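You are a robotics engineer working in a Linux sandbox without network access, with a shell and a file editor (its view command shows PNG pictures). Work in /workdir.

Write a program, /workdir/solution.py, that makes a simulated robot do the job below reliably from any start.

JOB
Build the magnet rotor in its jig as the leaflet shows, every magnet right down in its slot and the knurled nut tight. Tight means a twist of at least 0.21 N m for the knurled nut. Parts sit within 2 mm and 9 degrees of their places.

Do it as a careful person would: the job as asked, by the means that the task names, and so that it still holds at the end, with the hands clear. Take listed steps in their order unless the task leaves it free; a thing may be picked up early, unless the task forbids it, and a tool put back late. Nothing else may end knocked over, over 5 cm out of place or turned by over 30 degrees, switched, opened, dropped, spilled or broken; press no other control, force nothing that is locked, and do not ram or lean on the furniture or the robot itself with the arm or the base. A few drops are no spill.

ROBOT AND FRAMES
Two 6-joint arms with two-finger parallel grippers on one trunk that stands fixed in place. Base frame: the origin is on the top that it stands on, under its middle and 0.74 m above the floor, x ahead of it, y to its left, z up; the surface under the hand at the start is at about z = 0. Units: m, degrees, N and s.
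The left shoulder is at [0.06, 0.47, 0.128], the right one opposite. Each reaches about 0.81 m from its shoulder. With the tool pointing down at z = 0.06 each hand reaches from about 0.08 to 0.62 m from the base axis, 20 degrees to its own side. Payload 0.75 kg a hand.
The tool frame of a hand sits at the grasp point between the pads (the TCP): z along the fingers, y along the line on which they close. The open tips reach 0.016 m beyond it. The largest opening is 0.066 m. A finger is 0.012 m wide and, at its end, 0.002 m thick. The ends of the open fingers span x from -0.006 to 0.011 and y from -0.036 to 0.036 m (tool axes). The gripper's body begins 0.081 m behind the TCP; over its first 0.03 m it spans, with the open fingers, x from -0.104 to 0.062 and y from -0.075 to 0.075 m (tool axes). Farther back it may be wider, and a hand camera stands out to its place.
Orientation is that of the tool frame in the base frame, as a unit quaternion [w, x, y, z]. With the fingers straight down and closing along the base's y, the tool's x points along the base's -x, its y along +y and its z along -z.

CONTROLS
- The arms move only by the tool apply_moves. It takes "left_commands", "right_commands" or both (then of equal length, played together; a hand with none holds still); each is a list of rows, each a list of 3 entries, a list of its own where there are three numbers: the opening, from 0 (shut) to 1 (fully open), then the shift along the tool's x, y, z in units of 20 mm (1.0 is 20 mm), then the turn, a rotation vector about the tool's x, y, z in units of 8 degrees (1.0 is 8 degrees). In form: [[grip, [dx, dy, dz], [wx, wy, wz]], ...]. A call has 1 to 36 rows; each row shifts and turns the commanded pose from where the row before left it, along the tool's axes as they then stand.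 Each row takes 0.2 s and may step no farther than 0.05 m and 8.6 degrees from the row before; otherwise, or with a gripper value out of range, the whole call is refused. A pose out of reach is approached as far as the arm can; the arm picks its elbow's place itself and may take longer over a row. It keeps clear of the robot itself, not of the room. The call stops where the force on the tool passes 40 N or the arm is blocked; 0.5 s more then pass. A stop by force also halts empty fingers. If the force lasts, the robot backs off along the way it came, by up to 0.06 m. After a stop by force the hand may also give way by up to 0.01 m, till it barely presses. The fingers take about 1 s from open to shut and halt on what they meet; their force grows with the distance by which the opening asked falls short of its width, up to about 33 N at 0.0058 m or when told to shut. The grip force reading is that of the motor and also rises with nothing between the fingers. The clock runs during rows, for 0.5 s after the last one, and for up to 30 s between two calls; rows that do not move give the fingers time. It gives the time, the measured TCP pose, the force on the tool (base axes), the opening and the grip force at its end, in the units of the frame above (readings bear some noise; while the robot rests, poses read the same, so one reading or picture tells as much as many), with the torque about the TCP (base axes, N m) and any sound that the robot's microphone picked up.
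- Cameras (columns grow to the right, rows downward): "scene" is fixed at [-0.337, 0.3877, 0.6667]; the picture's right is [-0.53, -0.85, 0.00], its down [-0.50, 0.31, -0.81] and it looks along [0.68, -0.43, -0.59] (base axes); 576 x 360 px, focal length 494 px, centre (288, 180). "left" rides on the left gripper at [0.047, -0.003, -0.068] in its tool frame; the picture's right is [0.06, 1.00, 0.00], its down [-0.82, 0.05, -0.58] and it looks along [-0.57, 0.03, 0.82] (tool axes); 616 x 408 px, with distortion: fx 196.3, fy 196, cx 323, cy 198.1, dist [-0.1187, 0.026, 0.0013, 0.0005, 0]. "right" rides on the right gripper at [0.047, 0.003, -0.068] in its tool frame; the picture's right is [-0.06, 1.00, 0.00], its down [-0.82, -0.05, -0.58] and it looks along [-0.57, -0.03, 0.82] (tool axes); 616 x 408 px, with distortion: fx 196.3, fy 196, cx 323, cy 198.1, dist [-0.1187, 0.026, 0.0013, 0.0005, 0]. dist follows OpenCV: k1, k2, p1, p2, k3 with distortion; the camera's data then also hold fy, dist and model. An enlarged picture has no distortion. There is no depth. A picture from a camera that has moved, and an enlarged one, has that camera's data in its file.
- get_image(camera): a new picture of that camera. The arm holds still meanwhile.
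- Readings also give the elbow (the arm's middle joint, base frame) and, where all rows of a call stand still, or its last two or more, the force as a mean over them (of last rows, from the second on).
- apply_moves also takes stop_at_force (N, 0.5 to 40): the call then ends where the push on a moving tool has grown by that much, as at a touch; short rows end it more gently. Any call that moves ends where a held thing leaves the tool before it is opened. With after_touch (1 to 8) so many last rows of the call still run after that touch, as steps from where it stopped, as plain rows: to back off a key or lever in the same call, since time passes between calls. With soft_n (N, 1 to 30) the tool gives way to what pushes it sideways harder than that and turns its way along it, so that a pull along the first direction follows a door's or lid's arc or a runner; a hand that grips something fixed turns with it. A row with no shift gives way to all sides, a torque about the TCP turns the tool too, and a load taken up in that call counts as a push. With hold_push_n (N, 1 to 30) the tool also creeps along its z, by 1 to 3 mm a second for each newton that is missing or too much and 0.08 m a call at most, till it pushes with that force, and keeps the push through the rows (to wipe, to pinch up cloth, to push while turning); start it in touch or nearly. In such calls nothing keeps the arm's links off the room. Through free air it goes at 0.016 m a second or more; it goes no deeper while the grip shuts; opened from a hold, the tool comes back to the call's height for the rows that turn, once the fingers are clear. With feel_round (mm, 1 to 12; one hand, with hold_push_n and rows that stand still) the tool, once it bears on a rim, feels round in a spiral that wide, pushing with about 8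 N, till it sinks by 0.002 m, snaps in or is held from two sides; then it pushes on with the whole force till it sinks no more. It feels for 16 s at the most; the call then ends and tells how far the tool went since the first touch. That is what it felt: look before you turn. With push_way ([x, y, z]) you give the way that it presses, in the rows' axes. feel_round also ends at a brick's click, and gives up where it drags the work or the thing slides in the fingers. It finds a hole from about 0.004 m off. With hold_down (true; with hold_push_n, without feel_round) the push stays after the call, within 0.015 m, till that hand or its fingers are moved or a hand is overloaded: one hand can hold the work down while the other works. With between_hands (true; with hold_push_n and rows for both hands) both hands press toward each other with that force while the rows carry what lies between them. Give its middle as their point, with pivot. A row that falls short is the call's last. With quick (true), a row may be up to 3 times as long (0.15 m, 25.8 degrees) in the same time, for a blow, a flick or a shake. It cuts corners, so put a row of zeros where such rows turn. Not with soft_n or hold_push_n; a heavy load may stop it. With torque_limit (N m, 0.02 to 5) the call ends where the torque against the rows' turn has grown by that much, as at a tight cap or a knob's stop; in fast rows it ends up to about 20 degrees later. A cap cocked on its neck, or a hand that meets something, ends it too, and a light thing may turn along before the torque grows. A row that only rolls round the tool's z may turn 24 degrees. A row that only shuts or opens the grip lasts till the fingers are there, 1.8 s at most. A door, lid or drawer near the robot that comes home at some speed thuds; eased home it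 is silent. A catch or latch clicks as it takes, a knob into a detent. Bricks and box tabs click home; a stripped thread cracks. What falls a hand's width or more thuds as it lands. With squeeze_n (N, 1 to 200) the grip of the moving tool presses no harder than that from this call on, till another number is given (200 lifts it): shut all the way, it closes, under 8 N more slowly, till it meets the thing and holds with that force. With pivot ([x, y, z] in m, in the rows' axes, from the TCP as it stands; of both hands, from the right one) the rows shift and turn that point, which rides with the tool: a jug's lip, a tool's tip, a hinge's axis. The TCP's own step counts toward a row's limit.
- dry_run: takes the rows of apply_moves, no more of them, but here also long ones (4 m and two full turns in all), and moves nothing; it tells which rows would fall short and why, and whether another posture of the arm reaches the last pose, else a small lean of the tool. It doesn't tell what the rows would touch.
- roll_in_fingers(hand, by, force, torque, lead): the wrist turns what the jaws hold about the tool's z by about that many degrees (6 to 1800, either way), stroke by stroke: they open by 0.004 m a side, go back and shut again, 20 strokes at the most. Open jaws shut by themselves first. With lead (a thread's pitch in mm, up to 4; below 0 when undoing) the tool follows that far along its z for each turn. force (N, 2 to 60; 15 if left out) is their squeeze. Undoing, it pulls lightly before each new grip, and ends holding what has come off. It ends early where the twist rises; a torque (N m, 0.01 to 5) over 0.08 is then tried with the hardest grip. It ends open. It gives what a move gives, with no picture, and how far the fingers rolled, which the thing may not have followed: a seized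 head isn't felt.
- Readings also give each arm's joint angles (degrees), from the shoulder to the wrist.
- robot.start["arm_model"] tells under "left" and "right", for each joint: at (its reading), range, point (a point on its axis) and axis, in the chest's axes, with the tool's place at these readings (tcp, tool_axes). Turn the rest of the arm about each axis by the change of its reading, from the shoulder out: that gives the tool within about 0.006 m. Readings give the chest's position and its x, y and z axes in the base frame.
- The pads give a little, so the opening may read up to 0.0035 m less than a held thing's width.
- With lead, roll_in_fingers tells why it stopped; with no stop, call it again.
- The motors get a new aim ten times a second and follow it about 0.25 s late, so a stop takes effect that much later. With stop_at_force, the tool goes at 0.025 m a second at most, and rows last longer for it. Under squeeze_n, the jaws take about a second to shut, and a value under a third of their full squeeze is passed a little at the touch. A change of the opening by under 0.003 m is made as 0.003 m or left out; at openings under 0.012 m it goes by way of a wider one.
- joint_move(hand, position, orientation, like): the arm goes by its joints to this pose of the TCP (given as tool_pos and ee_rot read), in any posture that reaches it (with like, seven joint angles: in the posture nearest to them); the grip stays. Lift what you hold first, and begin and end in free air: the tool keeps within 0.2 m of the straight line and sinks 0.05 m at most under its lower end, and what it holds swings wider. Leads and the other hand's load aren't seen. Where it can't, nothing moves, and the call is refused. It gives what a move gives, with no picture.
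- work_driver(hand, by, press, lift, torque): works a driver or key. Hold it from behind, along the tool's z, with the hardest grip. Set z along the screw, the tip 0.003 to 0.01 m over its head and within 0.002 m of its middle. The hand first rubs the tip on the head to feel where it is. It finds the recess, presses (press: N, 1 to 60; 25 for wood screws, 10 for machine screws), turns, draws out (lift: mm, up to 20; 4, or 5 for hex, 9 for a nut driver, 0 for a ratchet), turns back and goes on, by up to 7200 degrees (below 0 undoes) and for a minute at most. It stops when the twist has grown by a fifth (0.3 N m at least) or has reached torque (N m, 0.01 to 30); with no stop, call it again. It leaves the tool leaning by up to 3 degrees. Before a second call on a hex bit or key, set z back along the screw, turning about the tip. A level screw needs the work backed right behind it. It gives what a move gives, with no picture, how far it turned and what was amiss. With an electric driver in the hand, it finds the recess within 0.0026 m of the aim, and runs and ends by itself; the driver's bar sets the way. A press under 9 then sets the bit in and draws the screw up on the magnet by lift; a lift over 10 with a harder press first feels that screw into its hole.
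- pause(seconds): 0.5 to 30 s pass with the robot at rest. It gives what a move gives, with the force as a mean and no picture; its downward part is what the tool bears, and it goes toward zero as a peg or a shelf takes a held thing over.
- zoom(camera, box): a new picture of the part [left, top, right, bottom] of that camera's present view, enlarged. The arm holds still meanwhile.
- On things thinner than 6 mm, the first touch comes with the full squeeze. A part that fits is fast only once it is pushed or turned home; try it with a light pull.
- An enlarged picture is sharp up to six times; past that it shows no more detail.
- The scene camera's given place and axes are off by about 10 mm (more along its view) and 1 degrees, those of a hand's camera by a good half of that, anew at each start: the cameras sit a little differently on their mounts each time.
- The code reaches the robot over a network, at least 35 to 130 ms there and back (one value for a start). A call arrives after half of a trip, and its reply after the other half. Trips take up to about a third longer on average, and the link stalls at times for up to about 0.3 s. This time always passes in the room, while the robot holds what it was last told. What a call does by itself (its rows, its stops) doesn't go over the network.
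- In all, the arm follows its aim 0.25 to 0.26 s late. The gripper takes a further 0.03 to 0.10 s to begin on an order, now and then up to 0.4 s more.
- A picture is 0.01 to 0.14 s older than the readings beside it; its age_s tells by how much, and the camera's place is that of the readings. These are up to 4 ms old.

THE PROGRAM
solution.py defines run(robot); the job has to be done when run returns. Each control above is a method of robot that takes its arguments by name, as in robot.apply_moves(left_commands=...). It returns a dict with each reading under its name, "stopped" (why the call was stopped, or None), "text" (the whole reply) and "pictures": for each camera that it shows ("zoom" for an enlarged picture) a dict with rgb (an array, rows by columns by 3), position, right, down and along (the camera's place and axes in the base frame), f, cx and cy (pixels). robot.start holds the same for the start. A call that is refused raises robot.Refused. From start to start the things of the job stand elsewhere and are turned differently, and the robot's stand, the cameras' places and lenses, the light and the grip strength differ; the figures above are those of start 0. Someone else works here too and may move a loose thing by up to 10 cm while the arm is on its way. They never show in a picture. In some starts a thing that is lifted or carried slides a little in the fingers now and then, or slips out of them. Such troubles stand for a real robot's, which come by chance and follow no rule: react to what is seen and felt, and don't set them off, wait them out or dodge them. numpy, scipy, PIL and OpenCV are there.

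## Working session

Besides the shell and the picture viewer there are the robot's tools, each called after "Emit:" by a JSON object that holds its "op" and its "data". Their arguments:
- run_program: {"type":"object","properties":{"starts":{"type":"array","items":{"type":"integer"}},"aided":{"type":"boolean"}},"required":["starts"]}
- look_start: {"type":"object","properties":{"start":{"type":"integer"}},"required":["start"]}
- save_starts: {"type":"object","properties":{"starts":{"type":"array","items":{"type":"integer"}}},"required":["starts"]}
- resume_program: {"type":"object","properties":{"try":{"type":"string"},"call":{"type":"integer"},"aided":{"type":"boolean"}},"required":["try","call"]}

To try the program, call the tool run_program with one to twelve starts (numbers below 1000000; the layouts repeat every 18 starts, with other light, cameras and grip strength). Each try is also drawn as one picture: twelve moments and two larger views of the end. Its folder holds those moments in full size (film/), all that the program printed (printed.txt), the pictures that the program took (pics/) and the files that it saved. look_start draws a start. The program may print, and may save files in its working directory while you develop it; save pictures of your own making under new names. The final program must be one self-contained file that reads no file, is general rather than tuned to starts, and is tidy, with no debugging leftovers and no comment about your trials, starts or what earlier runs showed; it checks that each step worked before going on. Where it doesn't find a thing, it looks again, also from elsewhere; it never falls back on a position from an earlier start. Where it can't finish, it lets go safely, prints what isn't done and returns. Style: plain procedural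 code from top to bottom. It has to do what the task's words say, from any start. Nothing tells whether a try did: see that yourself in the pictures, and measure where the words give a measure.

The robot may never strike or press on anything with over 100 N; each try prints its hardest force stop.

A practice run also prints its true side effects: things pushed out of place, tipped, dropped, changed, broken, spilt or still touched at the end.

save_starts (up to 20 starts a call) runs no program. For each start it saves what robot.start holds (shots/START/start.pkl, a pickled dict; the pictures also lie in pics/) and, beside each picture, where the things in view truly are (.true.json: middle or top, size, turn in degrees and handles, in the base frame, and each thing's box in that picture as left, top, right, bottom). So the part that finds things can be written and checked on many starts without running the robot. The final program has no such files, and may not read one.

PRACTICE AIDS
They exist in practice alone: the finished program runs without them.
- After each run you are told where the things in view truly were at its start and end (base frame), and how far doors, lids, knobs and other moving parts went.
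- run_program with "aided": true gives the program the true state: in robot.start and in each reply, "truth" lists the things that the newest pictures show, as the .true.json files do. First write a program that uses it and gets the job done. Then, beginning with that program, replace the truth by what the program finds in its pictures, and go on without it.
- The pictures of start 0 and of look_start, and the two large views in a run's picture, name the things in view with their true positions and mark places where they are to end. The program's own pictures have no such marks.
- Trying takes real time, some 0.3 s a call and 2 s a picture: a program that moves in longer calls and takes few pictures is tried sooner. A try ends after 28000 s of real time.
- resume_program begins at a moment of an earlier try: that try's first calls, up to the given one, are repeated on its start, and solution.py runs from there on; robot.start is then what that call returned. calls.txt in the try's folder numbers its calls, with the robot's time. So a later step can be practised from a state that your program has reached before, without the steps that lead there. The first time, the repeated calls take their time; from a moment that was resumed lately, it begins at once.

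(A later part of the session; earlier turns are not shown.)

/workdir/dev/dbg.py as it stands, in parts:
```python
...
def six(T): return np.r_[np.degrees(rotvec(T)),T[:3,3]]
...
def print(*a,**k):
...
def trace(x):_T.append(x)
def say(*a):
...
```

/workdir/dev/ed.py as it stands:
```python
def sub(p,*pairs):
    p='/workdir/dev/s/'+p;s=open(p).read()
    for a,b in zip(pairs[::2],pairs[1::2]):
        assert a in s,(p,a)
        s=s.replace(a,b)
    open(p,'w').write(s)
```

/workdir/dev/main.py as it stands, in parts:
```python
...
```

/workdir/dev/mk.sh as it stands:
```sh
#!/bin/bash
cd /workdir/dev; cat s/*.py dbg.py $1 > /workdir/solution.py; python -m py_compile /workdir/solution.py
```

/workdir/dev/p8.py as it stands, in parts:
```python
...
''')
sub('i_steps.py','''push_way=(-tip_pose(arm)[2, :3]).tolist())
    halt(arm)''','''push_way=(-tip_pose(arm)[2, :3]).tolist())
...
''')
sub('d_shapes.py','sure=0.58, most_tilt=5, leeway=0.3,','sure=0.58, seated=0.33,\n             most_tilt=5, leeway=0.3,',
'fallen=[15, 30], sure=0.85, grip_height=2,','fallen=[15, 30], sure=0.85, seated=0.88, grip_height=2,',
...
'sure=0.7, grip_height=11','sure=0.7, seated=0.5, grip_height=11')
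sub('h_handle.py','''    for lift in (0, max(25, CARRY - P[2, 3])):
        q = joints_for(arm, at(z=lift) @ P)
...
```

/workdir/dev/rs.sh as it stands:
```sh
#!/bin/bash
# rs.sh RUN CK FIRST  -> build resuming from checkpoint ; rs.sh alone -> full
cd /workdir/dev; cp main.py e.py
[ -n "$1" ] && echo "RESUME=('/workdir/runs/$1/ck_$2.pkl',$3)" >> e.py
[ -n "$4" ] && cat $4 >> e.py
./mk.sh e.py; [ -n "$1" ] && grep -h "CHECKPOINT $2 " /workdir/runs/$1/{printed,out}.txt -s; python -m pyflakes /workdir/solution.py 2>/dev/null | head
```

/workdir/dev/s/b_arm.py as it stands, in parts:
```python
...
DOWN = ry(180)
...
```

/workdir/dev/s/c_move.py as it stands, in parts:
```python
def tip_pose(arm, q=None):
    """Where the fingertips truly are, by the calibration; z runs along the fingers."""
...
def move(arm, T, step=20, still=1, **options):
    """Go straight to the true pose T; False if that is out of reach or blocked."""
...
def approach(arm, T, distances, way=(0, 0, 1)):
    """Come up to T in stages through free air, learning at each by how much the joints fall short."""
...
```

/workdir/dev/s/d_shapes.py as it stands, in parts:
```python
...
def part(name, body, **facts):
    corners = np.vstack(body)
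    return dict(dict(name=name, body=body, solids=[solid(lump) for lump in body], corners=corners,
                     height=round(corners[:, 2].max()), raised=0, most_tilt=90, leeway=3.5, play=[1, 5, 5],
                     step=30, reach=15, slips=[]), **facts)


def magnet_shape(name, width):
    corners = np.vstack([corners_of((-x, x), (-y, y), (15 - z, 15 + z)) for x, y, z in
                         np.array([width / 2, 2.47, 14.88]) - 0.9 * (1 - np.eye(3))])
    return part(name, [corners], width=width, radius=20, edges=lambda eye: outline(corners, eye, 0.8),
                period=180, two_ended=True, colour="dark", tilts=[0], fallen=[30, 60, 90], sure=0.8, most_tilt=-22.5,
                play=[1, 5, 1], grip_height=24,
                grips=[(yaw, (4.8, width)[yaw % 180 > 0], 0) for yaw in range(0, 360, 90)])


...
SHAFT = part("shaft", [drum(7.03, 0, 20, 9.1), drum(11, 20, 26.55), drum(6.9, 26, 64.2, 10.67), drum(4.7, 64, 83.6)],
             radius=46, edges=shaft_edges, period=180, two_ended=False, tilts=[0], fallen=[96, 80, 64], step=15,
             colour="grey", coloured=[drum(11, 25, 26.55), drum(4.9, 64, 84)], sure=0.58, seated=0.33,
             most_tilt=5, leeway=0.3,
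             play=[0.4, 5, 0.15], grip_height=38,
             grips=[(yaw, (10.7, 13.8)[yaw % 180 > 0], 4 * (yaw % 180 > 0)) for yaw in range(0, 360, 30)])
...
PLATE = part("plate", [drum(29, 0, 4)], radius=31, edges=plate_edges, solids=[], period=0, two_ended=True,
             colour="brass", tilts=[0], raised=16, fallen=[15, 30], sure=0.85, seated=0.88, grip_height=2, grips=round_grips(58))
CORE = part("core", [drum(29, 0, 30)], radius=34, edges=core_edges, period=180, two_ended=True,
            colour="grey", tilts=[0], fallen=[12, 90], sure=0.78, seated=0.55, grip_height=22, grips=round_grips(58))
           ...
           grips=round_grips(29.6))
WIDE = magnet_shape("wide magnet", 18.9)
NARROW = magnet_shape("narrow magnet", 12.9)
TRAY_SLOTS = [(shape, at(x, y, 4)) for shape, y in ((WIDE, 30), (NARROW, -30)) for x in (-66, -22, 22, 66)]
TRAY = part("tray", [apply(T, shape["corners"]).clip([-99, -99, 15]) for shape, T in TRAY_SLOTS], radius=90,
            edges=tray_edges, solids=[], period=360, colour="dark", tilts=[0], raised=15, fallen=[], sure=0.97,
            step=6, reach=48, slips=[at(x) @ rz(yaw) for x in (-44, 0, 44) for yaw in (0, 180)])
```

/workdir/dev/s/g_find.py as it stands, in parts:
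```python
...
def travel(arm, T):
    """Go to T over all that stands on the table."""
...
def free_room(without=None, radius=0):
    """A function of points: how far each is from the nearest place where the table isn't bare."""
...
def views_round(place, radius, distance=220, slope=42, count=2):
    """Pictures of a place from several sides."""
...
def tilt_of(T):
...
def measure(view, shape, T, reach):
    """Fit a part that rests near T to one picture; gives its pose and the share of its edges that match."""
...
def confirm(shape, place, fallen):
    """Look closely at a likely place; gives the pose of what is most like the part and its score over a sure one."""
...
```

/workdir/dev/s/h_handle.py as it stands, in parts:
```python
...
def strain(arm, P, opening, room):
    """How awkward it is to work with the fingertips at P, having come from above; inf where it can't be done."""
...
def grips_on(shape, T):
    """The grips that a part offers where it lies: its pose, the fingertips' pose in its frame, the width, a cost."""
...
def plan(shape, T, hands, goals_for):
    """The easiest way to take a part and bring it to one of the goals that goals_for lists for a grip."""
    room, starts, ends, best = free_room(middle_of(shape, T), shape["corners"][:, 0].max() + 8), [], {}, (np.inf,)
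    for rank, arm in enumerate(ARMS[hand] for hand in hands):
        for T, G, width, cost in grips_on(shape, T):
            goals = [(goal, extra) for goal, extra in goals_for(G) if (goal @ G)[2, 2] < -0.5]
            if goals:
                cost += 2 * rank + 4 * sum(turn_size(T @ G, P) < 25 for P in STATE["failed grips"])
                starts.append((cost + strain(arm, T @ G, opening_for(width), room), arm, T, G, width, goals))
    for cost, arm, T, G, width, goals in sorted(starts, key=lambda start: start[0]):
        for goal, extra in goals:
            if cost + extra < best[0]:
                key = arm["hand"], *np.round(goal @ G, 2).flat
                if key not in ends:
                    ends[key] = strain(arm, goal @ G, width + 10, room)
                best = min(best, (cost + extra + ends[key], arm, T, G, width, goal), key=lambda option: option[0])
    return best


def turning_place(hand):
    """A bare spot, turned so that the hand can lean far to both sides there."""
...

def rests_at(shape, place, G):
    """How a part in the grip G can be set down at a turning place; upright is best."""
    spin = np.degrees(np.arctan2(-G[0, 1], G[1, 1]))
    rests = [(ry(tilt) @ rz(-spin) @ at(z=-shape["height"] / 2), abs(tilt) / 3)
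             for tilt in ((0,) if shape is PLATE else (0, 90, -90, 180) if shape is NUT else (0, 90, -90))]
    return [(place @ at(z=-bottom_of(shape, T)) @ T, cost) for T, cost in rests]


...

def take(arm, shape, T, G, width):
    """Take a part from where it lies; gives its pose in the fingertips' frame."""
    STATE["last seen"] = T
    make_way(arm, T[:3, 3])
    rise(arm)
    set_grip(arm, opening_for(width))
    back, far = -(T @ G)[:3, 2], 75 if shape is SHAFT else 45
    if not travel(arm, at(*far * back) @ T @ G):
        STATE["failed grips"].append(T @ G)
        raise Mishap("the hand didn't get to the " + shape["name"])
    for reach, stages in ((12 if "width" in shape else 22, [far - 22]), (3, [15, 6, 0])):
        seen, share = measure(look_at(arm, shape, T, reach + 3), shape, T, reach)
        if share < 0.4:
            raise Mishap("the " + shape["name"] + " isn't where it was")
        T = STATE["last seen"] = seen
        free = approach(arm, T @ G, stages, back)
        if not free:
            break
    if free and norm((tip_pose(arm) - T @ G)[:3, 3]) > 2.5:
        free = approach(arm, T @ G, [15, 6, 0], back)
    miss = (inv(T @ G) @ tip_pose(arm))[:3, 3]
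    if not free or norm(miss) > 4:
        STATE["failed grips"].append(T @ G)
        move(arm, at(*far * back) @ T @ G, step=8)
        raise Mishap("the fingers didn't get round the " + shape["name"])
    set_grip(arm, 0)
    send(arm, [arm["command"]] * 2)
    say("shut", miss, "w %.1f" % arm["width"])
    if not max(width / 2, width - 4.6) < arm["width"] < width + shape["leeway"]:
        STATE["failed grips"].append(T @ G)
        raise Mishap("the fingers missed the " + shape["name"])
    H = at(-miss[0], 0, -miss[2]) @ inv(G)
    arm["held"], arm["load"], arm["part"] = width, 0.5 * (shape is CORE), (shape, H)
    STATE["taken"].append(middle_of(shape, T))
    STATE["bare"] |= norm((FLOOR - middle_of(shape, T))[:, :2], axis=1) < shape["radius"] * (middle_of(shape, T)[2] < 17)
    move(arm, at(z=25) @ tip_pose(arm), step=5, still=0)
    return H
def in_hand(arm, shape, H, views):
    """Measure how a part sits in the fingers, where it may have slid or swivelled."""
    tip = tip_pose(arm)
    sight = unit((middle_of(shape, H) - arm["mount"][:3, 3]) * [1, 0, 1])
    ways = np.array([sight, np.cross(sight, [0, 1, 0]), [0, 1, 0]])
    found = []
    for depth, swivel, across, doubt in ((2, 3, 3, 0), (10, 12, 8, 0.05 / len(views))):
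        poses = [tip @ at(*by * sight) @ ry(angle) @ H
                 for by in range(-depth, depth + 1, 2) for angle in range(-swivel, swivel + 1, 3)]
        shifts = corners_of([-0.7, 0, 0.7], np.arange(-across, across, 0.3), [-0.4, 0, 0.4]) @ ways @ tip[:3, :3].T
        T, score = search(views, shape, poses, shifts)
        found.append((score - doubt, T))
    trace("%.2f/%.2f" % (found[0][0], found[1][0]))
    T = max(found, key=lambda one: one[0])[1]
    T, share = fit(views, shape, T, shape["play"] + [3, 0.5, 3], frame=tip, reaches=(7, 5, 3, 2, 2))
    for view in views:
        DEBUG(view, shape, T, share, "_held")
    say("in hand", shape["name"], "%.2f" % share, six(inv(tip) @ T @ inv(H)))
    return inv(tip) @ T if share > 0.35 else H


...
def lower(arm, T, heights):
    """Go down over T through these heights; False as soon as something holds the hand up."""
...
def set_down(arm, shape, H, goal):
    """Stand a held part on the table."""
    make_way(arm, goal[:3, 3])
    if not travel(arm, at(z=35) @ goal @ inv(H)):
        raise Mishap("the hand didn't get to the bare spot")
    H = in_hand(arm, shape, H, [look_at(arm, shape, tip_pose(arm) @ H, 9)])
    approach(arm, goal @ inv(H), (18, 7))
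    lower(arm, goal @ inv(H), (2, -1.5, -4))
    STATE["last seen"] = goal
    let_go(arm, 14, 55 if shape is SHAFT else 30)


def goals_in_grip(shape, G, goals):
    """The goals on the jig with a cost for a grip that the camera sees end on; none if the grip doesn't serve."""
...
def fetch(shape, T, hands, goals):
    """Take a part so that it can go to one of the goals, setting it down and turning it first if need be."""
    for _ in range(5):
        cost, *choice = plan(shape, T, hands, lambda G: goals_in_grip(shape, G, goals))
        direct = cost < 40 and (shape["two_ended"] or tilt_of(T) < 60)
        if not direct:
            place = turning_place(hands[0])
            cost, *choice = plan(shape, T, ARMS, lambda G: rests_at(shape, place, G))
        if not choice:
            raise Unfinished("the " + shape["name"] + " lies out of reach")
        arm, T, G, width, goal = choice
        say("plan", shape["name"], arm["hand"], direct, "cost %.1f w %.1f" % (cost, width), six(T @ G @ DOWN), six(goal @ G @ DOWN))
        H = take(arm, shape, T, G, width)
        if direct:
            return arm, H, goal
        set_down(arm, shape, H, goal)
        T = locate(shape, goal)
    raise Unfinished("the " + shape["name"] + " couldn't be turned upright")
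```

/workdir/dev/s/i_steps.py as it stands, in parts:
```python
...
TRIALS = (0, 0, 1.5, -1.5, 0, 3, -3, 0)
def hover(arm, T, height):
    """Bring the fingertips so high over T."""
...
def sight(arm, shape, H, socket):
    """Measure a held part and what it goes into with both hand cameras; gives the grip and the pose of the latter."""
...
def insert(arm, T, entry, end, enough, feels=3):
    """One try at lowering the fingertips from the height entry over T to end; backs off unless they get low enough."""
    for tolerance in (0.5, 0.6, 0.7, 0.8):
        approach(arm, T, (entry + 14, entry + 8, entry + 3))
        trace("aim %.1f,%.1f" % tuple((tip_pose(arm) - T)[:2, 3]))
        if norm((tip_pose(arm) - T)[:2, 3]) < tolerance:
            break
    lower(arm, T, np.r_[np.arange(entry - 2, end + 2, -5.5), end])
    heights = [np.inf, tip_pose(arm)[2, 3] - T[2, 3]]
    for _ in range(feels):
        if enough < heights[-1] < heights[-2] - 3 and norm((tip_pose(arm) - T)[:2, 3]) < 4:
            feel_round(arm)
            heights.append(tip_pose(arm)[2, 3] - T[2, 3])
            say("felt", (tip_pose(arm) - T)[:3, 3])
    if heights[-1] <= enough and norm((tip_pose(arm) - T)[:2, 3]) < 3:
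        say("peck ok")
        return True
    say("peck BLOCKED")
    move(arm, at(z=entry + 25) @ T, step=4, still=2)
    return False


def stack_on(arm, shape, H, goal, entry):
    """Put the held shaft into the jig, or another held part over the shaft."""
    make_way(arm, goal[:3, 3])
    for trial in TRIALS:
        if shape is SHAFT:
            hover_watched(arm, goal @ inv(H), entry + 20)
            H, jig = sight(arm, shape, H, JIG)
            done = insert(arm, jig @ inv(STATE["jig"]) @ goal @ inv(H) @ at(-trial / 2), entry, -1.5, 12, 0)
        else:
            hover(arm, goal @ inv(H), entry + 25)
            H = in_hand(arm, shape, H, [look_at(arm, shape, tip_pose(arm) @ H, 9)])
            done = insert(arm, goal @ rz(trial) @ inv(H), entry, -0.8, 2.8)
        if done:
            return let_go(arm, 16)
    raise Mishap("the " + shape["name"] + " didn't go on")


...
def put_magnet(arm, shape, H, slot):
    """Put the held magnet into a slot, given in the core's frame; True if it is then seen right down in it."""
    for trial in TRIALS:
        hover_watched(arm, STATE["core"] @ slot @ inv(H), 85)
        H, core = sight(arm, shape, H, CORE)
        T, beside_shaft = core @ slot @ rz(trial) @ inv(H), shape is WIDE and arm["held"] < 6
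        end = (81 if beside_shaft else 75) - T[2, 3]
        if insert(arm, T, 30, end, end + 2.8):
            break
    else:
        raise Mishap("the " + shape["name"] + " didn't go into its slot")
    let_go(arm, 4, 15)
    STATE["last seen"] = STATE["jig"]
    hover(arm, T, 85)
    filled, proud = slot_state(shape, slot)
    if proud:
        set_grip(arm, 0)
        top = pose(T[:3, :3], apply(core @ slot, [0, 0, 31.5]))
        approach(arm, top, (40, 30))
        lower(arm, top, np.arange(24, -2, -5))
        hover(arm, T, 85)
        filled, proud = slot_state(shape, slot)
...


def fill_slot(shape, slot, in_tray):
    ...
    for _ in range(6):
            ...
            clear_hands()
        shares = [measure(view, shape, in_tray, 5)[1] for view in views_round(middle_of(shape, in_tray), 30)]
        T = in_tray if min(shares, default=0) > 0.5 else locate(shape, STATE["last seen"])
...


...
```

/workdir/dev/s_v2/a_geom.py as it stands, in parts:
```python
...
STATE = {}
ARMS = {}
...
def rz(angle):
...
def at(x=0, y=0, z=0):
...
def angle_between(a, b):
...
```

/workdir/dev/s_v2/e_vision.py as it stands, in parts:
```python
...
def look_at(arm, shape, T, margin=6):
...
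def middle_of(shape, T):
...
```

```bash
cd /workdir/dev; rm -rf s_v3; cp -r s s_v3
python - <<'E'
from ed import sub
sub('d_shapes.py',
'''grips=[(yaw, (4.8, width)[yaw % 180 > 0], 0) for yaw in range(0, 360, 90)])''',
'''grips=[(0, 4.8, on_faces), (180, 4.8, on_faces), (90, width, 0), (270, width, 0)])''',
'def magnet_shape(name, width):','def magnet_shape(name, width, on_faces):',
'magnet_shape("wide magnet", 18.9)','magnet_shape("wide magnet", 18.9, 15)',
'magnet_shape("narrow magnet", 12.9)','magnet_shape("narrow magnet", 12.9, 0)',
'sure=0.97,','sure=0.85,',
'most_tilt=5, leeway=0.3,','most_tilt=5,',
'most_tilt=90, leeway=3.5, play','most_tilt=90, play')
sub('h_handle.py',
'cost += 2 * rank + 4 * sum(','cost += 2 * rank + 10 * sum(',
'''def rests_at(shape, place, G):
    """How a part in the grip G can be set down at a turning place; upright is best."""''',
'''def rests_at(shape, place, G, urge=1 / 3):
    """How a part in the grip G can be set down at a turning place, each degree from upright costing the urge."""''',
'abs(tilt) / 3)','abs(tilt) * urge)',
'def take(arm, shape, T, G, width):','def take(arm, shape, T, G, width, leeway):',
'width + shape["leeway"]:','width + leeway:',
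'''(3, [15, 6, 0])):''','''(3, [15, 6])):''',
'''    if free and norm((tip_pose(arm) - T @ G)[:3, 3]) > 2.5:
        free = approach(arm, T @ G, [15, 6, 0], back)
''','''    trace("at6 %.1f" % norm((tip_pose(arm) - T @ G)[:3, 3] - 6 * back))
    free = free and norm((tip_pose(arm) - T @ G)[:3, 3] - 6 * back) < 4.5 and approach(arm, T @ G, [0], back)
    if free and norm((tip_pose(arm) - T @ G)[:3, 3]) > 2.5:
        free = approach(arm, T @ G, [15, 6, 0], back)
''',
'''    return inv(tip) @ T if share > 0.35 else H
''','''    arm["part"] = shape, inv(tip) @ T if share > 0.35 else H
    return arm["part"][1]
''',
'lower(arm, goal @ inv(H), (2, -1.5, -4))','lower(arm, goal @ inv(H), (3, -0.7))',
'''    for _ in range(5):
        cost, *choice = plan(shape, T, hands''','''    for count in range(6):
        cost, *choice = plan(shape, T, hands''',
'rests_at(shape, place, G))','rests_at(shape, place, G, 1 / 3 if count else 1 / 9))',
'H = take(arm, shape, T, G, width)','H = take(arm, shape, T, G, width, 0.3 if direct and shape is SHAFT else 3.5 + (shape is SHAFT))',
)
sub('i_steps.py',
'''    lower(arm, T, np.r_[np.arange(entry - 2, end + 2, -5.5), end])
''','''    lower(arm, T, [entry - 1.5])
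    STATE["landing"] = (tip_pose(arm) - T)[:2, 3].clip(-1.5, 1.5)
    lower(arm, T, np.r_[np.arange(entry - 5.5, end + 2, -5.5), end])
''',
'''    for trial in TRIALS:
        if shape is SHAFT:''','''    aside = -0.5 * (goal @ inv(H))[:2, 2]
    for trial in TRIALS:
        if shape is SHAFT:''',
'''            done = insert(arm, jig @ inv(STATE["jig"]) @ goal @ inv(H) @ at(-trial / 2), entry, -1.5, 12, 0)
''','''            done = insert(arm, at(*aside) @ jig @ inv(STATE["jig"]) @ goal @ at(trial / 4) @ inv(H), entry, -1.5, 12, 0)
            aside = (aside - STATE["landing"]) / 2
''')
E
sed -n '/^def slot_state/,/^def fill_slots/p' s/i_steps.py | head -5; cat x6.py | head -40; cat rp.py
```

```text
def slot_state(shape, slot):
    """Whether a slot is filled, and whether something dark stands out over the core's face round it."""
    inside, beside = [], []
    for arm in ARMS.values():
        view = look_at(arm, CORE, STATE["core"] @ at(z=15), 8)
def rel(arm,H,tag):
    H2,jig=sight(arm,SHAFT,H,JIG);S=inv(jig)@tip_pose(arm)@H2
    say('   REL',tag,'tilt',S[:2,2]*57.3,'yaw %.1f'%((heading(S)+90)%180-90),'foot',S[:3,3],'believed',(inv(STATE['J'])@tip_pose(arm)@H)[:3,3],'f',STATE['reply'][arm['hand']+'_ft_force'])
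    return H2,jig
def stack_on(arm, shape, H, goal, entry):
    make_way(arm, goal[:3, 3]);STATE['J']=STATE['jig']
    for trial in range(5):
        hover_watched(arm, goal @ inv(H), entry + 20)
        H, jig = rel(arm,H,'hover');STATE['J']=jig
        T=jig @ inv(STATE["jig"]) @ goal @ inv(H)
        for tolerance in (0.5, 0.6, 0.7, 0.8):
            approach(arm, T, (entry + 14, entry + 8, entry + 3))
            if norm((tip_pose(arm) - T)[:2, 3]) < tolerance:break
        rel(arm,H,'+3')
        move(arm,at(z=entry-1)@T,step=3);rel(arm,H,'-1')
        move(arm,at(z=entry-4)@T,step=3);rel(arm,H,'-4')
        move(arm, at(z=entry + 25) @ T, step=4, still=2)
    raise SystemExit
from lib import *
import json
class Run:
    def __init__(s,name,ck='s0'):
        s.d=d='/workdir/runs/%s/'%name;st,arms,n=pickle.load(open(d+'ck_%s.pkl'%ck,'rb'));STATE.clear();STATE.update(st);STATE.setdefault('waiting',[]);ARMS.update(arms)
        s.log={e[0]:e for e in pickle.load(open(d+'log.pkl','rb'))}
        Z=[n for n,e in s.log.items() if e[1]=='zoom'];P=sorted(glob.glob(d+'pics/*_zoom.png'),key=lambda f:int(f.split('/')[-1].split('_')[0]))
        s.pic=dict(zip(Z[::-1],P[::-1]));s.nz=(len(Z),len(P))
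    def view(s,c):
        n,k,kw,r=s.log[c];note(next(s.log[i][3] for i in range(c,-1,-1) if i in s.log and 'left_tool_pos' in s.log[i][3]));arm=ARMS[kw['camera']];p=dict(r['pictures']['zoom'],rgb=cv2.imread(s.pic[c])[...,::-1].copy())
        v=view_of(p,tip_pose(arm)@arm['mount']);v.update(q=arm['q'],call=c,hand=arm['hand']);return with_fingers(v,arm)
    def calls(s,pat):
        return [int(f.split('/')[-1].split('_')[1][1:]) for f in sorted(glob.glob(s.d+'d/*%s*.jpg'%pat))]
```

```bash
cd /workdir/dev; python - <<'E'
from ed import sub
sub('i_steps.py',
'''def slot_state(shape, slot):
    """Whether a slot is filled, and whether something dark stands out over the core's face round it."""
    inside, beside = [], []
    for arm in ARMS.values():
        view = look_at(arm, CORE, STATE["core"] @ at(z=15), 8)
        view["covers"]''',
'''def slot_state(shape, slot, views=None):
    """Whether a slot is filled, and whether something dark stands out over the core's face round it."""
    inside, beside = [], []
    for view in views or [look_at(arm, CORE, STATE["core"] @ at(z=15), 8) for arm in ARMS.values()]:
        view["covers"]''',
'''        H, core = sight(arm, shape, H, CORE)
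        T, beside_shaft = core @ slot @ rz(trial) @ inv(H), shape is WIDE and arm["held"] < 6
        end = (81 if beside_shaft else 75) - T[2, 3]
        if insert(arm, T, 30, end, end + 2.8):
            break
''','''        over, (H, core) = tip_pose(arm), sight(arm, shape, H, CORE)
        T, beside_shaft = core @ slot @ rz(trial) @ inv(H), shape is WIDE and arm["held"] < 6
        end = (82 if beside_shaft else 75) - T[2, 3]
        if insert(arm, T, 30, end, end + 2.8, 0 if beside_shaft else 3):
            break
''',
'''    hover(arm, T, 85)
    filled, proud = slot_state(shape, slot)
    if proud:''','''    travel(arm, over)
    filled, proud = slot_state(shape, slot)
    if proud:''',
'''        hover(arm, T, 85)
        filled, proud''','''        travel(arm, over)
        filled, proud''',
'''        shares = [measure(view''','''        if slot_state(shape, slot, views_round(middle_of(CORE, STATE["core"] @ at(z=15)), 42, slope=30)) == (True, False):
            return
        shares = [measure(view''')
E
cat > x7.py <<'E'
def exp():
    for slope in (30,42):
        views=views_round(middle_of(CORE, STATE["core"] @ at(z=15)), 42, slope=slope)
        for shape,r in ((WIDE,14),(NARROW,22.5)):
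            for yaw in (0,90,180,270):
                say(slope,shape['name'],yaw,slot_state(shape,rz(yaw) @ at(r) @ rz(90),[dict(v,covers=list(v['covers'])) for v in views]))
    views=views_round(middle_of(CORE, STATE["core"] @ at(z=15)), 42, slope=22)
    for shape,r in ((WIDE,14),(NARROW,22.5)):
        for yaw in (0,90,180,270):
            say(22,shape['name'],yaw,slot_state(shape,rz(yaw) @ at(r) @ rz(90),[dict(v,covers=list(v['covers'])) for v in views]))
    STATE["failed grips"]=[]
    for yaw in (0,90,180,270):
      for T in STATE['waiting'][:2]:
        goals=[STATE["core"] @ rz(yaw) @ at(14) @ rz(90) @ rz(y) for y in (0, 180)]
        cost,arm,T,G,width,goal=plan(WIDE,T,['right','left'],lambda G: goals_in_grip(WIDE,G,goals))
        say('plan',yaw,arm['hand'],'%.1f'%cost,width,six(T@G@DOWN),six(goal@G@DOWN))
    raise SystemExit
STEPS=[('x',exp,())]
E
./rs.sh 053_start245 m14_90 0 x7.py
```

```text
CHECKPOINT m14_90 call 315 t 584.4
```

Emit:
{"op": "resume_program", "data": {"try": "053_start245", "call": 315}}

```text
start 245: the program ran to its end; ended at 617 s after 13 calls; force stops 0; side effects: none; picture: runs/055_start245/film.png
truly, at the start (base frame, m): rotor shaft middle [0.255, 0.348, 0.042], turned -105.0 degrees; brass end plate middle [0.35, 0.309, 0.018], turned -90.0 degrees; brass end plate middle [0.35, 0.221, 0.018], turned -90.0 degrees; slotted rotor core middle [0.15, 0.34, 0.015], turned 79.0 degrees; wide magnet middle [0.343, -0.109, 0.019], turned -90.0 degrees; wide magnet middle [0.343, -0.153, 0.019], turned -90.0 degrees; wide magnet middle [0.343, -0.197, 0.019], turned -90.0 degrees; wide magnet middle [0.343, -0.241, 0.019], turned -90.0 degrees; narrow magnet middle [0.283, -0.109, 0.019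], turned -90.0 degrees; narrow magnet middle [0.283, -0.153, 0.019], turned -90.0 degrees; narrow magnet middle [0.283, -0.197, 0.019], turned -90.0 degrees; narrow magnet middle [0.283, -0.241, 0.019], turned -90.0 degrees; knurled nut middle [0.176, 0.106, 0.008], turned 111.0 degrees; leaflet middle [0.599, -0.077, 0.133], turned -83.0 degrees
truly, at the end (base frame, m): rotor shaft middle [0.285, 0.05, 0.05], turned 90.0 degrees; brass end plate middle [0.285, 0.05, 0.038], turned -73.0 degrees; brass end plate middle [0.35, 0.221, 0.018], turned -90.0 degrees; slotted rotor core middle [0.285, 0.05, 0.055], turned -90.0 degrees; wide magnet middle [0.285, 0.036, 0.055], turned 1.0 degrees; wide magnet middle [0.299, 0.05, 0.055], turned 90.0 degrees; wide magnet middle [0.343, -0.197, 0.019], turned -90.0 degrees; wide magnet middle [0.343, -0.241, 0.019], turned -90.0 degrees; narrow magnet middle [0.283, -0.109, 0.019], turned -90.0 degrees; narrow magnet middle [0.283, -0.153, 0.019], turned -90.0 degrees; narrow magnet middle [0.283, -0.197, 0.019], turned -90.0 degrees; narrow magnet middle [0.283, -0.241, 0.019], turned -90.0 degrees; knurled nut middle [0.176, 0.106, 0.008], turned 111.0 degrees; leaflet middle [0.599, -0.077, 0.133], turned -83.0 degrees
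[328 617s] plan 270 right 11.4 18.9 [  0.18 -25.00   0.83 343.41 -194.48  25.28] [  0.20 -25.00   0.91 268.91  51.56  60.78]
[328 617s] plan 270 right 11.4 18.9 [  0.18 -25.00   0.83 344.06 -238.48  25.28] [  0.20 -25.00   0.91 268.91  51.56  60.78]
```

```bash
cd /workdir; grep -v socket runs/055_start245/out.txt | cut -c1-170 | paste - - | cut -c1-260
```

```text
[315 584s] ===== x cpu 0	[320 599s] slot 0.45 0 0
[320 599s] 30 wide magnet 0 (np.True_, np.False_)	[320 599s] slot 0.41 0 0
[320 599s] 30 wide magnet 90 (np.True_, np.False_)	[320 599s] slot 0.05 0 0
[320 599s] 30 wide magnet 180 (np.False_, np.False_)	[320 599s] slot 0.06 0 0
[320 599s] 30 wide magnet 270 (np.False_, np.False_)	[320 599s] slot 0.06 0 0
[320 599s] 30 narrow magnet 0 (np.False_, np.False_)	[320 599s] slot 0.07 0 0
[320 599s] 30 narrow magnet 90 (np.False_, np.False_)	[320 599s] slot 0.04 0 0
[320 599s] 30 narrow magnet 180 (np.False_, np.False_)	[320 599s] slot 0.05 0 0
[320 599s] 30 narrow magnet 270 (np.False_, np.False_)	[324 609s] slot 0.52 0 0
[324 609s] 42 wide magnet 0 (np.True_, np.False_)	[324 609s] slot 0.44 0 0
[324 609s] 42 wide magnet 90 (np.True_, np.False_)	[324 609s] slot 0.07 0 0
[324 609s] 42 wide magnet 180 (np.False_, np.False_)	[324 609s] slot 0.10 0 0
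[324 609s] 42 wide magnet 270 (np.False_, np.False_)	[324 609s] slot 0.07 0 0
[324 609s] 42 narrow magnet 0 (np.False_, np.False_)	[324 609s] slot 0.05 0 0
[324 609s] 42 narrow magnet 90 (np.False_, np.False_)	[324 609s] slot 0.07 0 0
[324 609s] 42 narrow magnet 180 (np.False_, np.False_)	[324 609s] slot 0.10 0 0
[324 609s] 42 narrow magnet 270 (np.False_, np.False_)	[328 617s] slot 0.45 0 1
[328 617s] 22 wide magnet 0 (np.True_, np.False_)	[328 617s] slot 0.43 0 0
[328 617s] 22 wide magnet 90 (np.True_, np.False_)	[328 617s] slot 0.06 0 0
[328 617s] 22 wide magnet 180 (np.False_, np.False_)	[328 617s] slot 0.06 0 0
[328 617s] 22 wide magnet 270 (np.False_, np.False_)	[328 617s] slot 0.07 0 0
[328 617s] 22 narrow magnet 0 (np.False_, np.False_)	[328 617s] slot 0.06 0 0
[328 617s] 22 narrow magnet 90 (np.False_, np.False_)	[328 617s] slot 0.07 0 0
[328 617s] 22 narrow magnet 180 (np.False_, np.False_)	[328 617s] slot 0.05 0 0
[328 617s] 22 narrow magnet 270 (np.False_, np.False_)	[328 617s] plan 0 right 11.2 18.9 [  0.18 -25.00   0.83 343.41 -194.48  25.28] [ 19.81 -19.49  89.35 281.84  39.03  60.78]
[328 617s] plan 0 right 11.2 18.9 [  0.18 -25.00   0.83 344.06 -238.48  25.28] [ 19.81 -19.49  89.35 281.84  39.03  60.78]	[328 617s] plan 90 right 11.8 18.9 [  0.18 -25.00   0.83 343.41 -194.48  25.28] [  0.20 -25.00   0.91 296.90  52.01  60.78]
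[328 617s] plan 90 right 11.8 18.9 [  0.18 -25.00   0.83 344.06 -238.48  25.28] [  0.20 -25.00   0.91 296.90  52.01  60.78]	[328 617s] plan 180 right 11.2 18.9 [  0.18 -25.00   0.83 343.41 -194.48  25.28] [ 19.81 -19.49  89.35 281.39  67.03  60.78]
[328 617s] plan 180 right 11.2 18.9 [  0.18 -25.00   0.83 344.06 -238.48  25.28] [ 19.81 -19.49  89.35 281.39  67.03  60.78]	[328 617s] plan 270 right 11.4 18.9 [  0.18 -25.00   0.83 343.41 -194.48  25.28] [  0.20 -25.00   0.91 268.91  51.56  60.78]
[328 617s] plan 270 right 11.4 18.9 [  0.18 -25.00   0.83 344.06 -238.48  25.28] [  0.20 -25.00   0.91 268.91  51.56  60.78]	
```

```bash
cd /workdir/dev; cat > x8.py <<'E'
_stack_on=stack_on;_let_go=let_go
def stack_on(arm, shape, H, goal, entry):
    global let_go
    for k in range(3):
        def let_go(a,by,back=25):
            move(a,at(z=45)@tip_pose(a),step=4,still=2)
        try:_stack_on(arm,shape,arm['part'][1],goal,entry)
        except Mishap as m:print('Trying again:',m);break
        finally:let_go=_let_go
    place=turning_place(arm['hand'])
    for k in range(3):
        H=arm['part'][1];goal=rests_at(shape,place,inv(H))[0][0]
        say('SETDOWN lean %.0f'%angle_between((goal@inv(H))[:3,2],[0,0,-1]),'w',arm['held'])
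        set_down(arm,shape,H,goal)
        T,s=confirm(shape,middle_of(shape,goal),True)
        say('RESULT %.2f tilt %.0f'%(s,tilt_of(T)),six(inv(goal)@T))
        if s<.9 or tilt_of(T)>5 or k==2:break
        want=(13.8,10.7)[k];lean=(25,40)[k];room=free_room(middle_of(shape,T),20)
        opts=[(strain(arm,T2@G,34,room)+abs(angle_between((T2@G)[:3,2],[0,0,-1])-lean),T2,G,w) for T2,G,w,c in grips_on(shape,T) if w==want and (abs(G[1,1])>.99 or abs(G[1,1])<.01)]
        c,T,G,w=min(opts,key=lambda o:o[0]);take(arm,shape,T,G,w,4)
    raise SystemExit
STEPS=STEPS[:2]
E
./rs.sh "" "" "" x8.py
```

```text
(no output)
```

Emit:
{"op": "run_program", "data": {"starts": [243,248,246,261,266,262]}}

```text
start 243: the program ran to its end; ended at 455 s after 251 calls; force stops 0; side effects: none; picture: runs/056_start243/film.png
truly, at the start (base frame, m): rotor shaft middle [0.126, -0.036, 0.042], turned 27.0 degrees; brass end plate middle [0.35, 0.309, 0.018], turned -90.0 degrees; brass end plate middle [0.35, 0.221, 0.018], turned -90.0 degrees; slotted rotor core middle [0.266, 0.421, 0.015], turned 22.0 degrees; wide magnet middle [0.343, -0.109, 0.019], turned -90.0 degrees; wide magnet middle [0.343, -0.153, 0.019], turned -90.0 degrees; wide magnet middle [0.343, -0.197, 0.019], turned -90.0 degrees; wide magnet middle [0.343, -0.241, 0.019], turned -90.0 degrees; narrow magnet middle [0.283, -0.109, 0.019], turned -90.0 degrees; narrow magnet middle [0.283, -0.153, 0.019], turned -90.0 degrees; narrow magnet middle [0.283, -0.197, 0.019], turned -90.0 degrees; narrow magnet middle [0.283, -0.241, 0.019], turned -90.0 degrees; knurled nut middle [0.213, 0.133, 0.008], turned -127.0 degrees; leaflet middle [0.507, 0.138, 0.133], turned -89.0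 degrees
truly, at the end (base frame, m): rotor shaft middle [0.155, 0.219, 0.042], turned 60.0 degrees; brass end plate middle [0.35, 0.309, 0.018], turned -90.0 degrees; brass end plate middle [0.35, 0.221, 0.018], turned -90.0 degrees; slotted rotor core middle [0.266, 0.421, 0.015], turned 22.0 degrees; wide magnet middle [0.343, -0.109, 0.019], turned -90.0 degrees; wide magnet middle [0.343, -0.153, 0.019], turned -90.0 degrees; wide magnet middle [0.343, -0.197, 0.019], turned -90.0 degrees; wide magnet middle [0.343, -0.241, 0.019], turned -90.0 degrees; narrow magnet middle [0.283, -0.109, 0.019], turned -90.0 degrees; narrow magnet middle [0.283, -0.153, 0.019], turned -90.0 degrees; narrow magnet middle [0.283, -0.197, 0.019], turned -90.0 degrees; narrow magnet middle [0.283, -0.241, 0.019], turned -90.0 degrees; knurled nut middle [0.213, 0.133, 0.008], turned -127.0 degrees; leaflet middle [0.507, 0.138, 0.133], turned -89.0 degrees
[251 455s] confirm shaft [149.76 218.33  42.27] tilt 0 score 0.85 share 0.71
[251 455s] RESULT 1.47 tilt 0 [  0.00   0.01  -0.38   1.56   0.63   0.00]

start 248: the program ran to its end; ended at 369 s after 206 calls; force stops 0; side effects: none; picture: runs/056_start248/film.png
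truly, at the start (base frame, m): rotor shaft middle [0.368, 0.128, 0.042], turned 144.0 degrees; brass end plate middle [0.35, 0.309, 0.018], turned -90.0 degrees; brass end plate middle [0.35, 0.221, 0.018], turned -90.0 degrees; slotted rotor core middle [0.195, 0.466, 0.015], turned 56.0 degrees; wide magnet middle [0.343, -0.109, 0.019], turned -90.0 degrees; wide magnet middle [0.343, -0.153, 0.019], turned -90.0 degrees; wide magnet middle [0.343, -0.197, 0.019], turned -90.0 degrees; wide magnet middle [0.343, -0.241, 0.019], turned -90.0 degrees; narrow magnet middle [0.283, -0.109, 0.019], turned -90.0 degrees; narrow magnet middle [0.283, -0.153, 0.019], turned -90.0 degrees; narrow magnet middle [0.283, -0.197, 0.019], turned -90.0 degrees; narrow magnet middle [0.283, -0.241, 0.019], turned -90.0 degrees; knurled nut middle [0.161, 0.114, 0.008], turned 109.0 degrees; leaflet middle [0.582, 0.075, 0.133], turned -95.0 degrees
truly, at the end (base frame, m): rotor shaft middle [0.141, 0.143, 0.009], turned -116.0 degrees; brass end plate middle [0.35, 0.309, 0.018], turned -90.0 degrees; brass end plate middle [0.35, 0.221, 0.018], turned -90.0 degrees; slotted rotor core middle [0.195, 0.466, 0.015], turned 56.0 degrees; wide magnet middle [0.343, -0.109, 0.019], turned -90.0 degrees; wide magnet middle [0.343, -0.153, 0.019], turned -90.0 degrees; wide magnet middle [0.343, -0.197, 0.019], turned -90.0 degrees; narrow magnet middle [0.283, -0.109, 0.019], turned -90.0 degrees; narrow magnet middle [0.283, -0.153, 0.019], turned -90.0 degrees; narrow magnet middle [0.283, -0.197, 0.019], turned -90.0 degrees; narrow magnet middle [0.283, -0.241, 0.019], turned -90.0 degrees; knurled nut middle [0.161, 0.114, 0.008], turned 109.0 degrees
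[206 369s] confirm shaft [172.77 207.15  48.93] tilt 68 score 0.12 share 0.11
[206 369s] RESULT 0.21 tilt 68 [ 59.23 -34.02  14.74  14.17  62.40  33.26]

start 246: the program ran to its end; ended at 508 s after 284 calls; force stops 0; side effects: none; picture: runs/056_start246/film.png
truly, at the start (base frame, m): rotor shaft middle [0.143, 0.366, 0.042], turned 66.0 degrees; brass end plate middle [0.3, 0.309, 0.018], turned -90.0 degrees; brass end plate middle [0.3, 0.221, 0.018], turned -90.0 degrees; slotted rotor core middle [0.36, 0.009, 0.015], turned 51.0 degrees; wide magnet middle [0.293, -0.109, 0.019], turned -90.0 degrees; wide magnet middle [0.293, -0.153, 0.019], turned -90.0 degrees; wide magnet middle [0.293, -0.197, 0.019], turned -90.0 degrees; wide magnet middle [0.293, -0.241, 0.019], turned -90.0 degrees; narrow magnet middle [0.233, -0.109, 0.019], turned -90.0 degrees; narrow magnet middle [0.233, -0.153, 0.019], turned -90.0 degrees; narrow magnet middle [0.233, -0.197, 0.019], turned -90.0 degrees; narrow magnet middle [0.233, -0.241, 0.019], turned -90.0 degrees; knurled nut middle [0.174, 0.109, 0.008], turned 18.0 degrees; leaflet middle [0.541, 0.079, 0.133], turned -86.0 degrees
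truly, at the end (base frame, m): rotor shaft middle [0.387, 0.464, 0.042], turned -59.0 degrees; brass end plate middle [0.3, 0.309, 0.018], turned -90.0 degrees; brass end plate middle [0.3, 0.221, 0.018], turned -90.0 degrees; slotted rotor core middle [0.36, 0.009, 0.015], turned 51.0 degrees; wide magnet middle [0.293, -0.109, 0.019], turned -90.0 degrees; wide magnet middle [0.293, -0.153, 0.019], turned -90.0 degrees; wide magnet middle [0.293, -0.197, 0.019], turned -90.0 degrees; wide magnet middle [0.293, -0.241, 0.019], turned -90.0 degrees; narrow magnet middle [0.233, -0.109, 0.019], turned -90.0 degrees; narrow magnet middle [0.233, -0.153, 0.019], turned -90.0 degrees; narrow magnet middle [0.233, -0.197, 0.019], turned -90.0 degrees; narrow magnet middle [0.233, -0.241, 0.019], turned -90.0 degrees; knurled nut middle [0.174, 0.109, 0.008], turned 18.0 degrees
[284 508s] confirm shaft [385.65 459.82  44.10] tilt 0 score 0.83 share 0.60
[284 508s] RESULT 1.43 tilt 0 [ -0.01  -0.02 177.58  -2.02  -3.85   0.00]

start 261: the program ran to its end; ended at 520 s after 287 calls; force stops 0; side effects: none; picture: runs/056_start261/film.png
truly, at the start (base frame, m): rotor shaft middle [0.126, -0.036, 0.042], turned 27.0 degrees; brass end plate middle [0.35, 0.309, 0.018], turned -90.0 degrees; brass end plate middle [0.35, 0.221, 0.018], turned -90.0 degrees; slotted rotor core middle [0.266, 0.421, 0.015], turned 22.0 degrees; wide magnet middle [0.343, -0.109, 0.019], turned -90.0 degrees; wide magnet middle [0.343, -0.153, 0.019], turned -90.0 degrees; wide magnet middle [0.343, -0.197, 0.019], turned -90.0 degrees; wide magnet middle [0.343, -0.241, 0.019], turned -90.0 degrees; narrow magnet middle [0.283, -0.109, 0.019], turned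 -90.0 degrees; narrow magnet middle [0.283, -0.153, 0.019], turned -90.0 degrees; narrow magnet middle [0.283, -0.197, 0.019], turned -90.0 degrees; narrow magnet middle [0.283, -0.241, 0.019], turned -90.0 degrees; knurled nut middle [0.213, 0.133, 0.008], turned -127.0 degrees; leaflet middle [0.507, 0.138, 0.133], turned -89.0 degrees
truly, at the end (base frame, m): rotor shaft middle [0.154, 0.219, 0.042], turned 60.0 degrees; brass end plate middle [0.35, 0.309, 0.018], turned -90.0 degrees; brass end plate middle [0.35, 0.221, 0.018], turned -90.0 degrees; slotted rotor core middle [0.266, 0.421, 0.015], turned 22.0 degrees; wide magnet middle [0.343, -0.109, 0.019], turned -90.0 degrees; wide magnet middle [0.343, -0.153, 0.019], turned -90.0 degrees; wide magnet middle [0.343, -0.197, 0.019], turned -90.0 degrees; wide magnet middle [0.343, -0.241, 0.019], turned -90.0 degrees; narrow magnet middle [0.283, -0.109, 0.019], turned -90.0 degrees; narrow magnet middle [0.283, -0.153, 0.019], turned -90.0 degrees; narrow magnet middle [0.283, -0.197, 0.019], turned -90.0 degrees; narrow magnet middle [0.283, -0.241, 0.019], turned -90.0 degrees; knurled nut middle [0.213, 0.133, 0.008], turned -127.0 degrees; leaflet middle [0.507, 0.138, 0.133], turned -89.0 degrees
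[287 520s] confirm shaft [148.12 218.73  41.64] tilt 0 score 0.81 share 0.84
[287 520s] RESULT 1.39 tilt 0 [  0.01  -0.03 -179.39  -2.04   0.98   0.00]

start 266: the program ran to its end; ended at 457 s after 251 calls; force stops 0; side effects: none; picture: runs/056_start266/film.png
truly, at the start (base frame, m): rotor shaft middle [0.368, 0.128, 0.042], turned 144.0 degrees; brass end plate middle [0.35, 0.309, 0.018], turned -90.0 degrees; brass end plate middle [0.35, 0.221, 0.018], turned -90.0 degrees; slotted rotor core middle [0.195, 0.466, 0.015], turned 56.0 degrees; wide magnet middle [0.343, -0.109, 0.019], turned -90.0 degrees; wide magnet middle [0.343, -0.153, 0.019], turned -90.0 degrees; wide magnet middle [0.343, -0.197, 0.019], turned -90.0 degrees; wide magnet middle [0.343, -0.241, 0.019], turned -90.0 degrees; narrow magnet middle [0.283, -0.109, 0.019], turned -90.0 degrees; narrow magnet middle [0.283, -0.153, 0.019], turned -90.0 degrees; narrow magnet middle [0.283, -0.197, 0.019], turned -90.0 degrees; narrow magnet middle [0.283, -0.241, 0.019], turned -90.0 degrees; knurled nut middle [0.161, 0.114, 0.008], turned 109.0 degrees; leaflet middle [0.582, 0.075, 0.133], turned -95.0 degrees
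truly, at the end (base frame, m): rotor shaft middle [0.146, 0.22, 0.042], turned -121.0 degrees; brass end plate middle [0.35, 0.309, 0.018], turned -90.0 degrees; brass end plate middle [0.35, 0.221, 0.018], turned -90.0 degrees; slotted rotor core middle [0.195, 0.466, 0.015], turned 56.0 degrees; wide magnet middle [0.343, -0.109, 0.019], turned -90.0 degrees; wide magnet middle [0.343, -0.153, 0.019], turned -90.0 degrees; wide magnet middle [0.343, -0.197, 0.019], turned -90.0 degrees; wide magnet middle [0.343, -0.241, 0.019], turned -90.0 degrees; narrow magnet middle [0.283, -0.109, 0.019], turned -90.0 degrees; narrow magnet middle [0.283, -0.153, 0.019], turned -90.0 degrees; narrow magnet middle [0.283, -0.197, 0.019], turned -90.0 degrees; narrow magnet middle [0.283, -0.241, 0.019], turned -90.0 degrees; knurled nut middle [0.161, 0.114, 0.008], turned 109.0 degrees
[251 457s] confirm shaft [149.32 219.56  43.43] tilt 0 score 0.84 share 0.82
[251 457s] RESULT 1.45 tilt 0 [  0.01  -0.02 178.24  -0.72   0.38   0.00]

start 262: the program ran to its end; ended at 472 s after 274 calls; force stops 0; side effects: none; picture: runs/056_start262/film.png
truly, at the start (base frame, m): rotor shaft middle [0.375, 0.001, 0.042], turned 45.0 degrees; brass end plate middle [0.35, 0.309, 0.018], turned -90.0 degrees; brass end plate middle [0.35, 0.221, 0.018], turned -90.0 degrees; slotted rotor core middle [0.117, 0.088, 0.015], turned 94.0 degrees; wide magnet middle [0.343, -0.109, 0.019], turned -90.0 degrees; wide magnet middle [0.343, -0.153, 0.019], turned -90.0 degrees; wide magnet middle [0.343, -0.197, 0.019], turned -90.0 degrees; wide magnet middle [0.343, -0.241, 0.019], turned -90.0 degrees; narrow magnet middle [0.283, -0.109, 0.019], turned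 -90.0 degrees; narrow magnet middle [0.283, -0.153, 0.019], turned -90.0 degrees; narrow magnet middle [0.283, -0.197, 0.019], turned -90.0 degrees; narrow magnet middle [0.283, -0.241, 0.019], turned -90.0 degrees; knurled nut middle [0.261, 0.124, 0.008], turned -69.0 degrees; leaflet middle [0.561, 0.049, 0.133], turned -87.0 degrees
truly, at the end (base frame, m): rotor shaft middle [0.142, -0.134, 0.009], turned -147.0 degrees; brass end plate middle [0.35, 0.309, 0.018], turned -90.0 degrees; brass end plate middle [0.35, 0.221, 0.018], turned -90.0 degrees; slotted rotor core middle [0.117, 0.088, 0.015], turned 94.0 degrees; wide magnet middle [0.343, -0.109, 0.019], turned -90.0 degrees; wide magnet middle [0.343, -0.153, 0.019], turned -90.0 degrees; wide magnet middle [0.343, -0.197, 0.019], turned -90.0 degrees; wide magnet middle [0.343, -0.241, 0.019], turned -90.0 degrees; narrow magnet middle [0.283, -0.109, 0.019], turned -90.0 degrees; narrow magnet middle [0.283, -0.153, 0.019], turned -90.0 degrees; narrow magnet middle [0.283, -0.197, 0.019], turned -90.0 degrees; narrow magnet middle [0.283, -0.241, 0.019], turned -90.0 degrees; knurled nut middle [0.261, 0.124, 0.008], turned -69.0 degrees; leaflet middle [0.561, 0.049, 0.133], turned -87.0 degrees
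[274 472s] confirm shaft [104.10 -82.59  16.01] tilt 89 score 0.22 share 0.20
[274 472s] RESULT 0.38 tilt 89 [-27.00 -106.53 -103.94  -6.36 -32.45  15.61]
```

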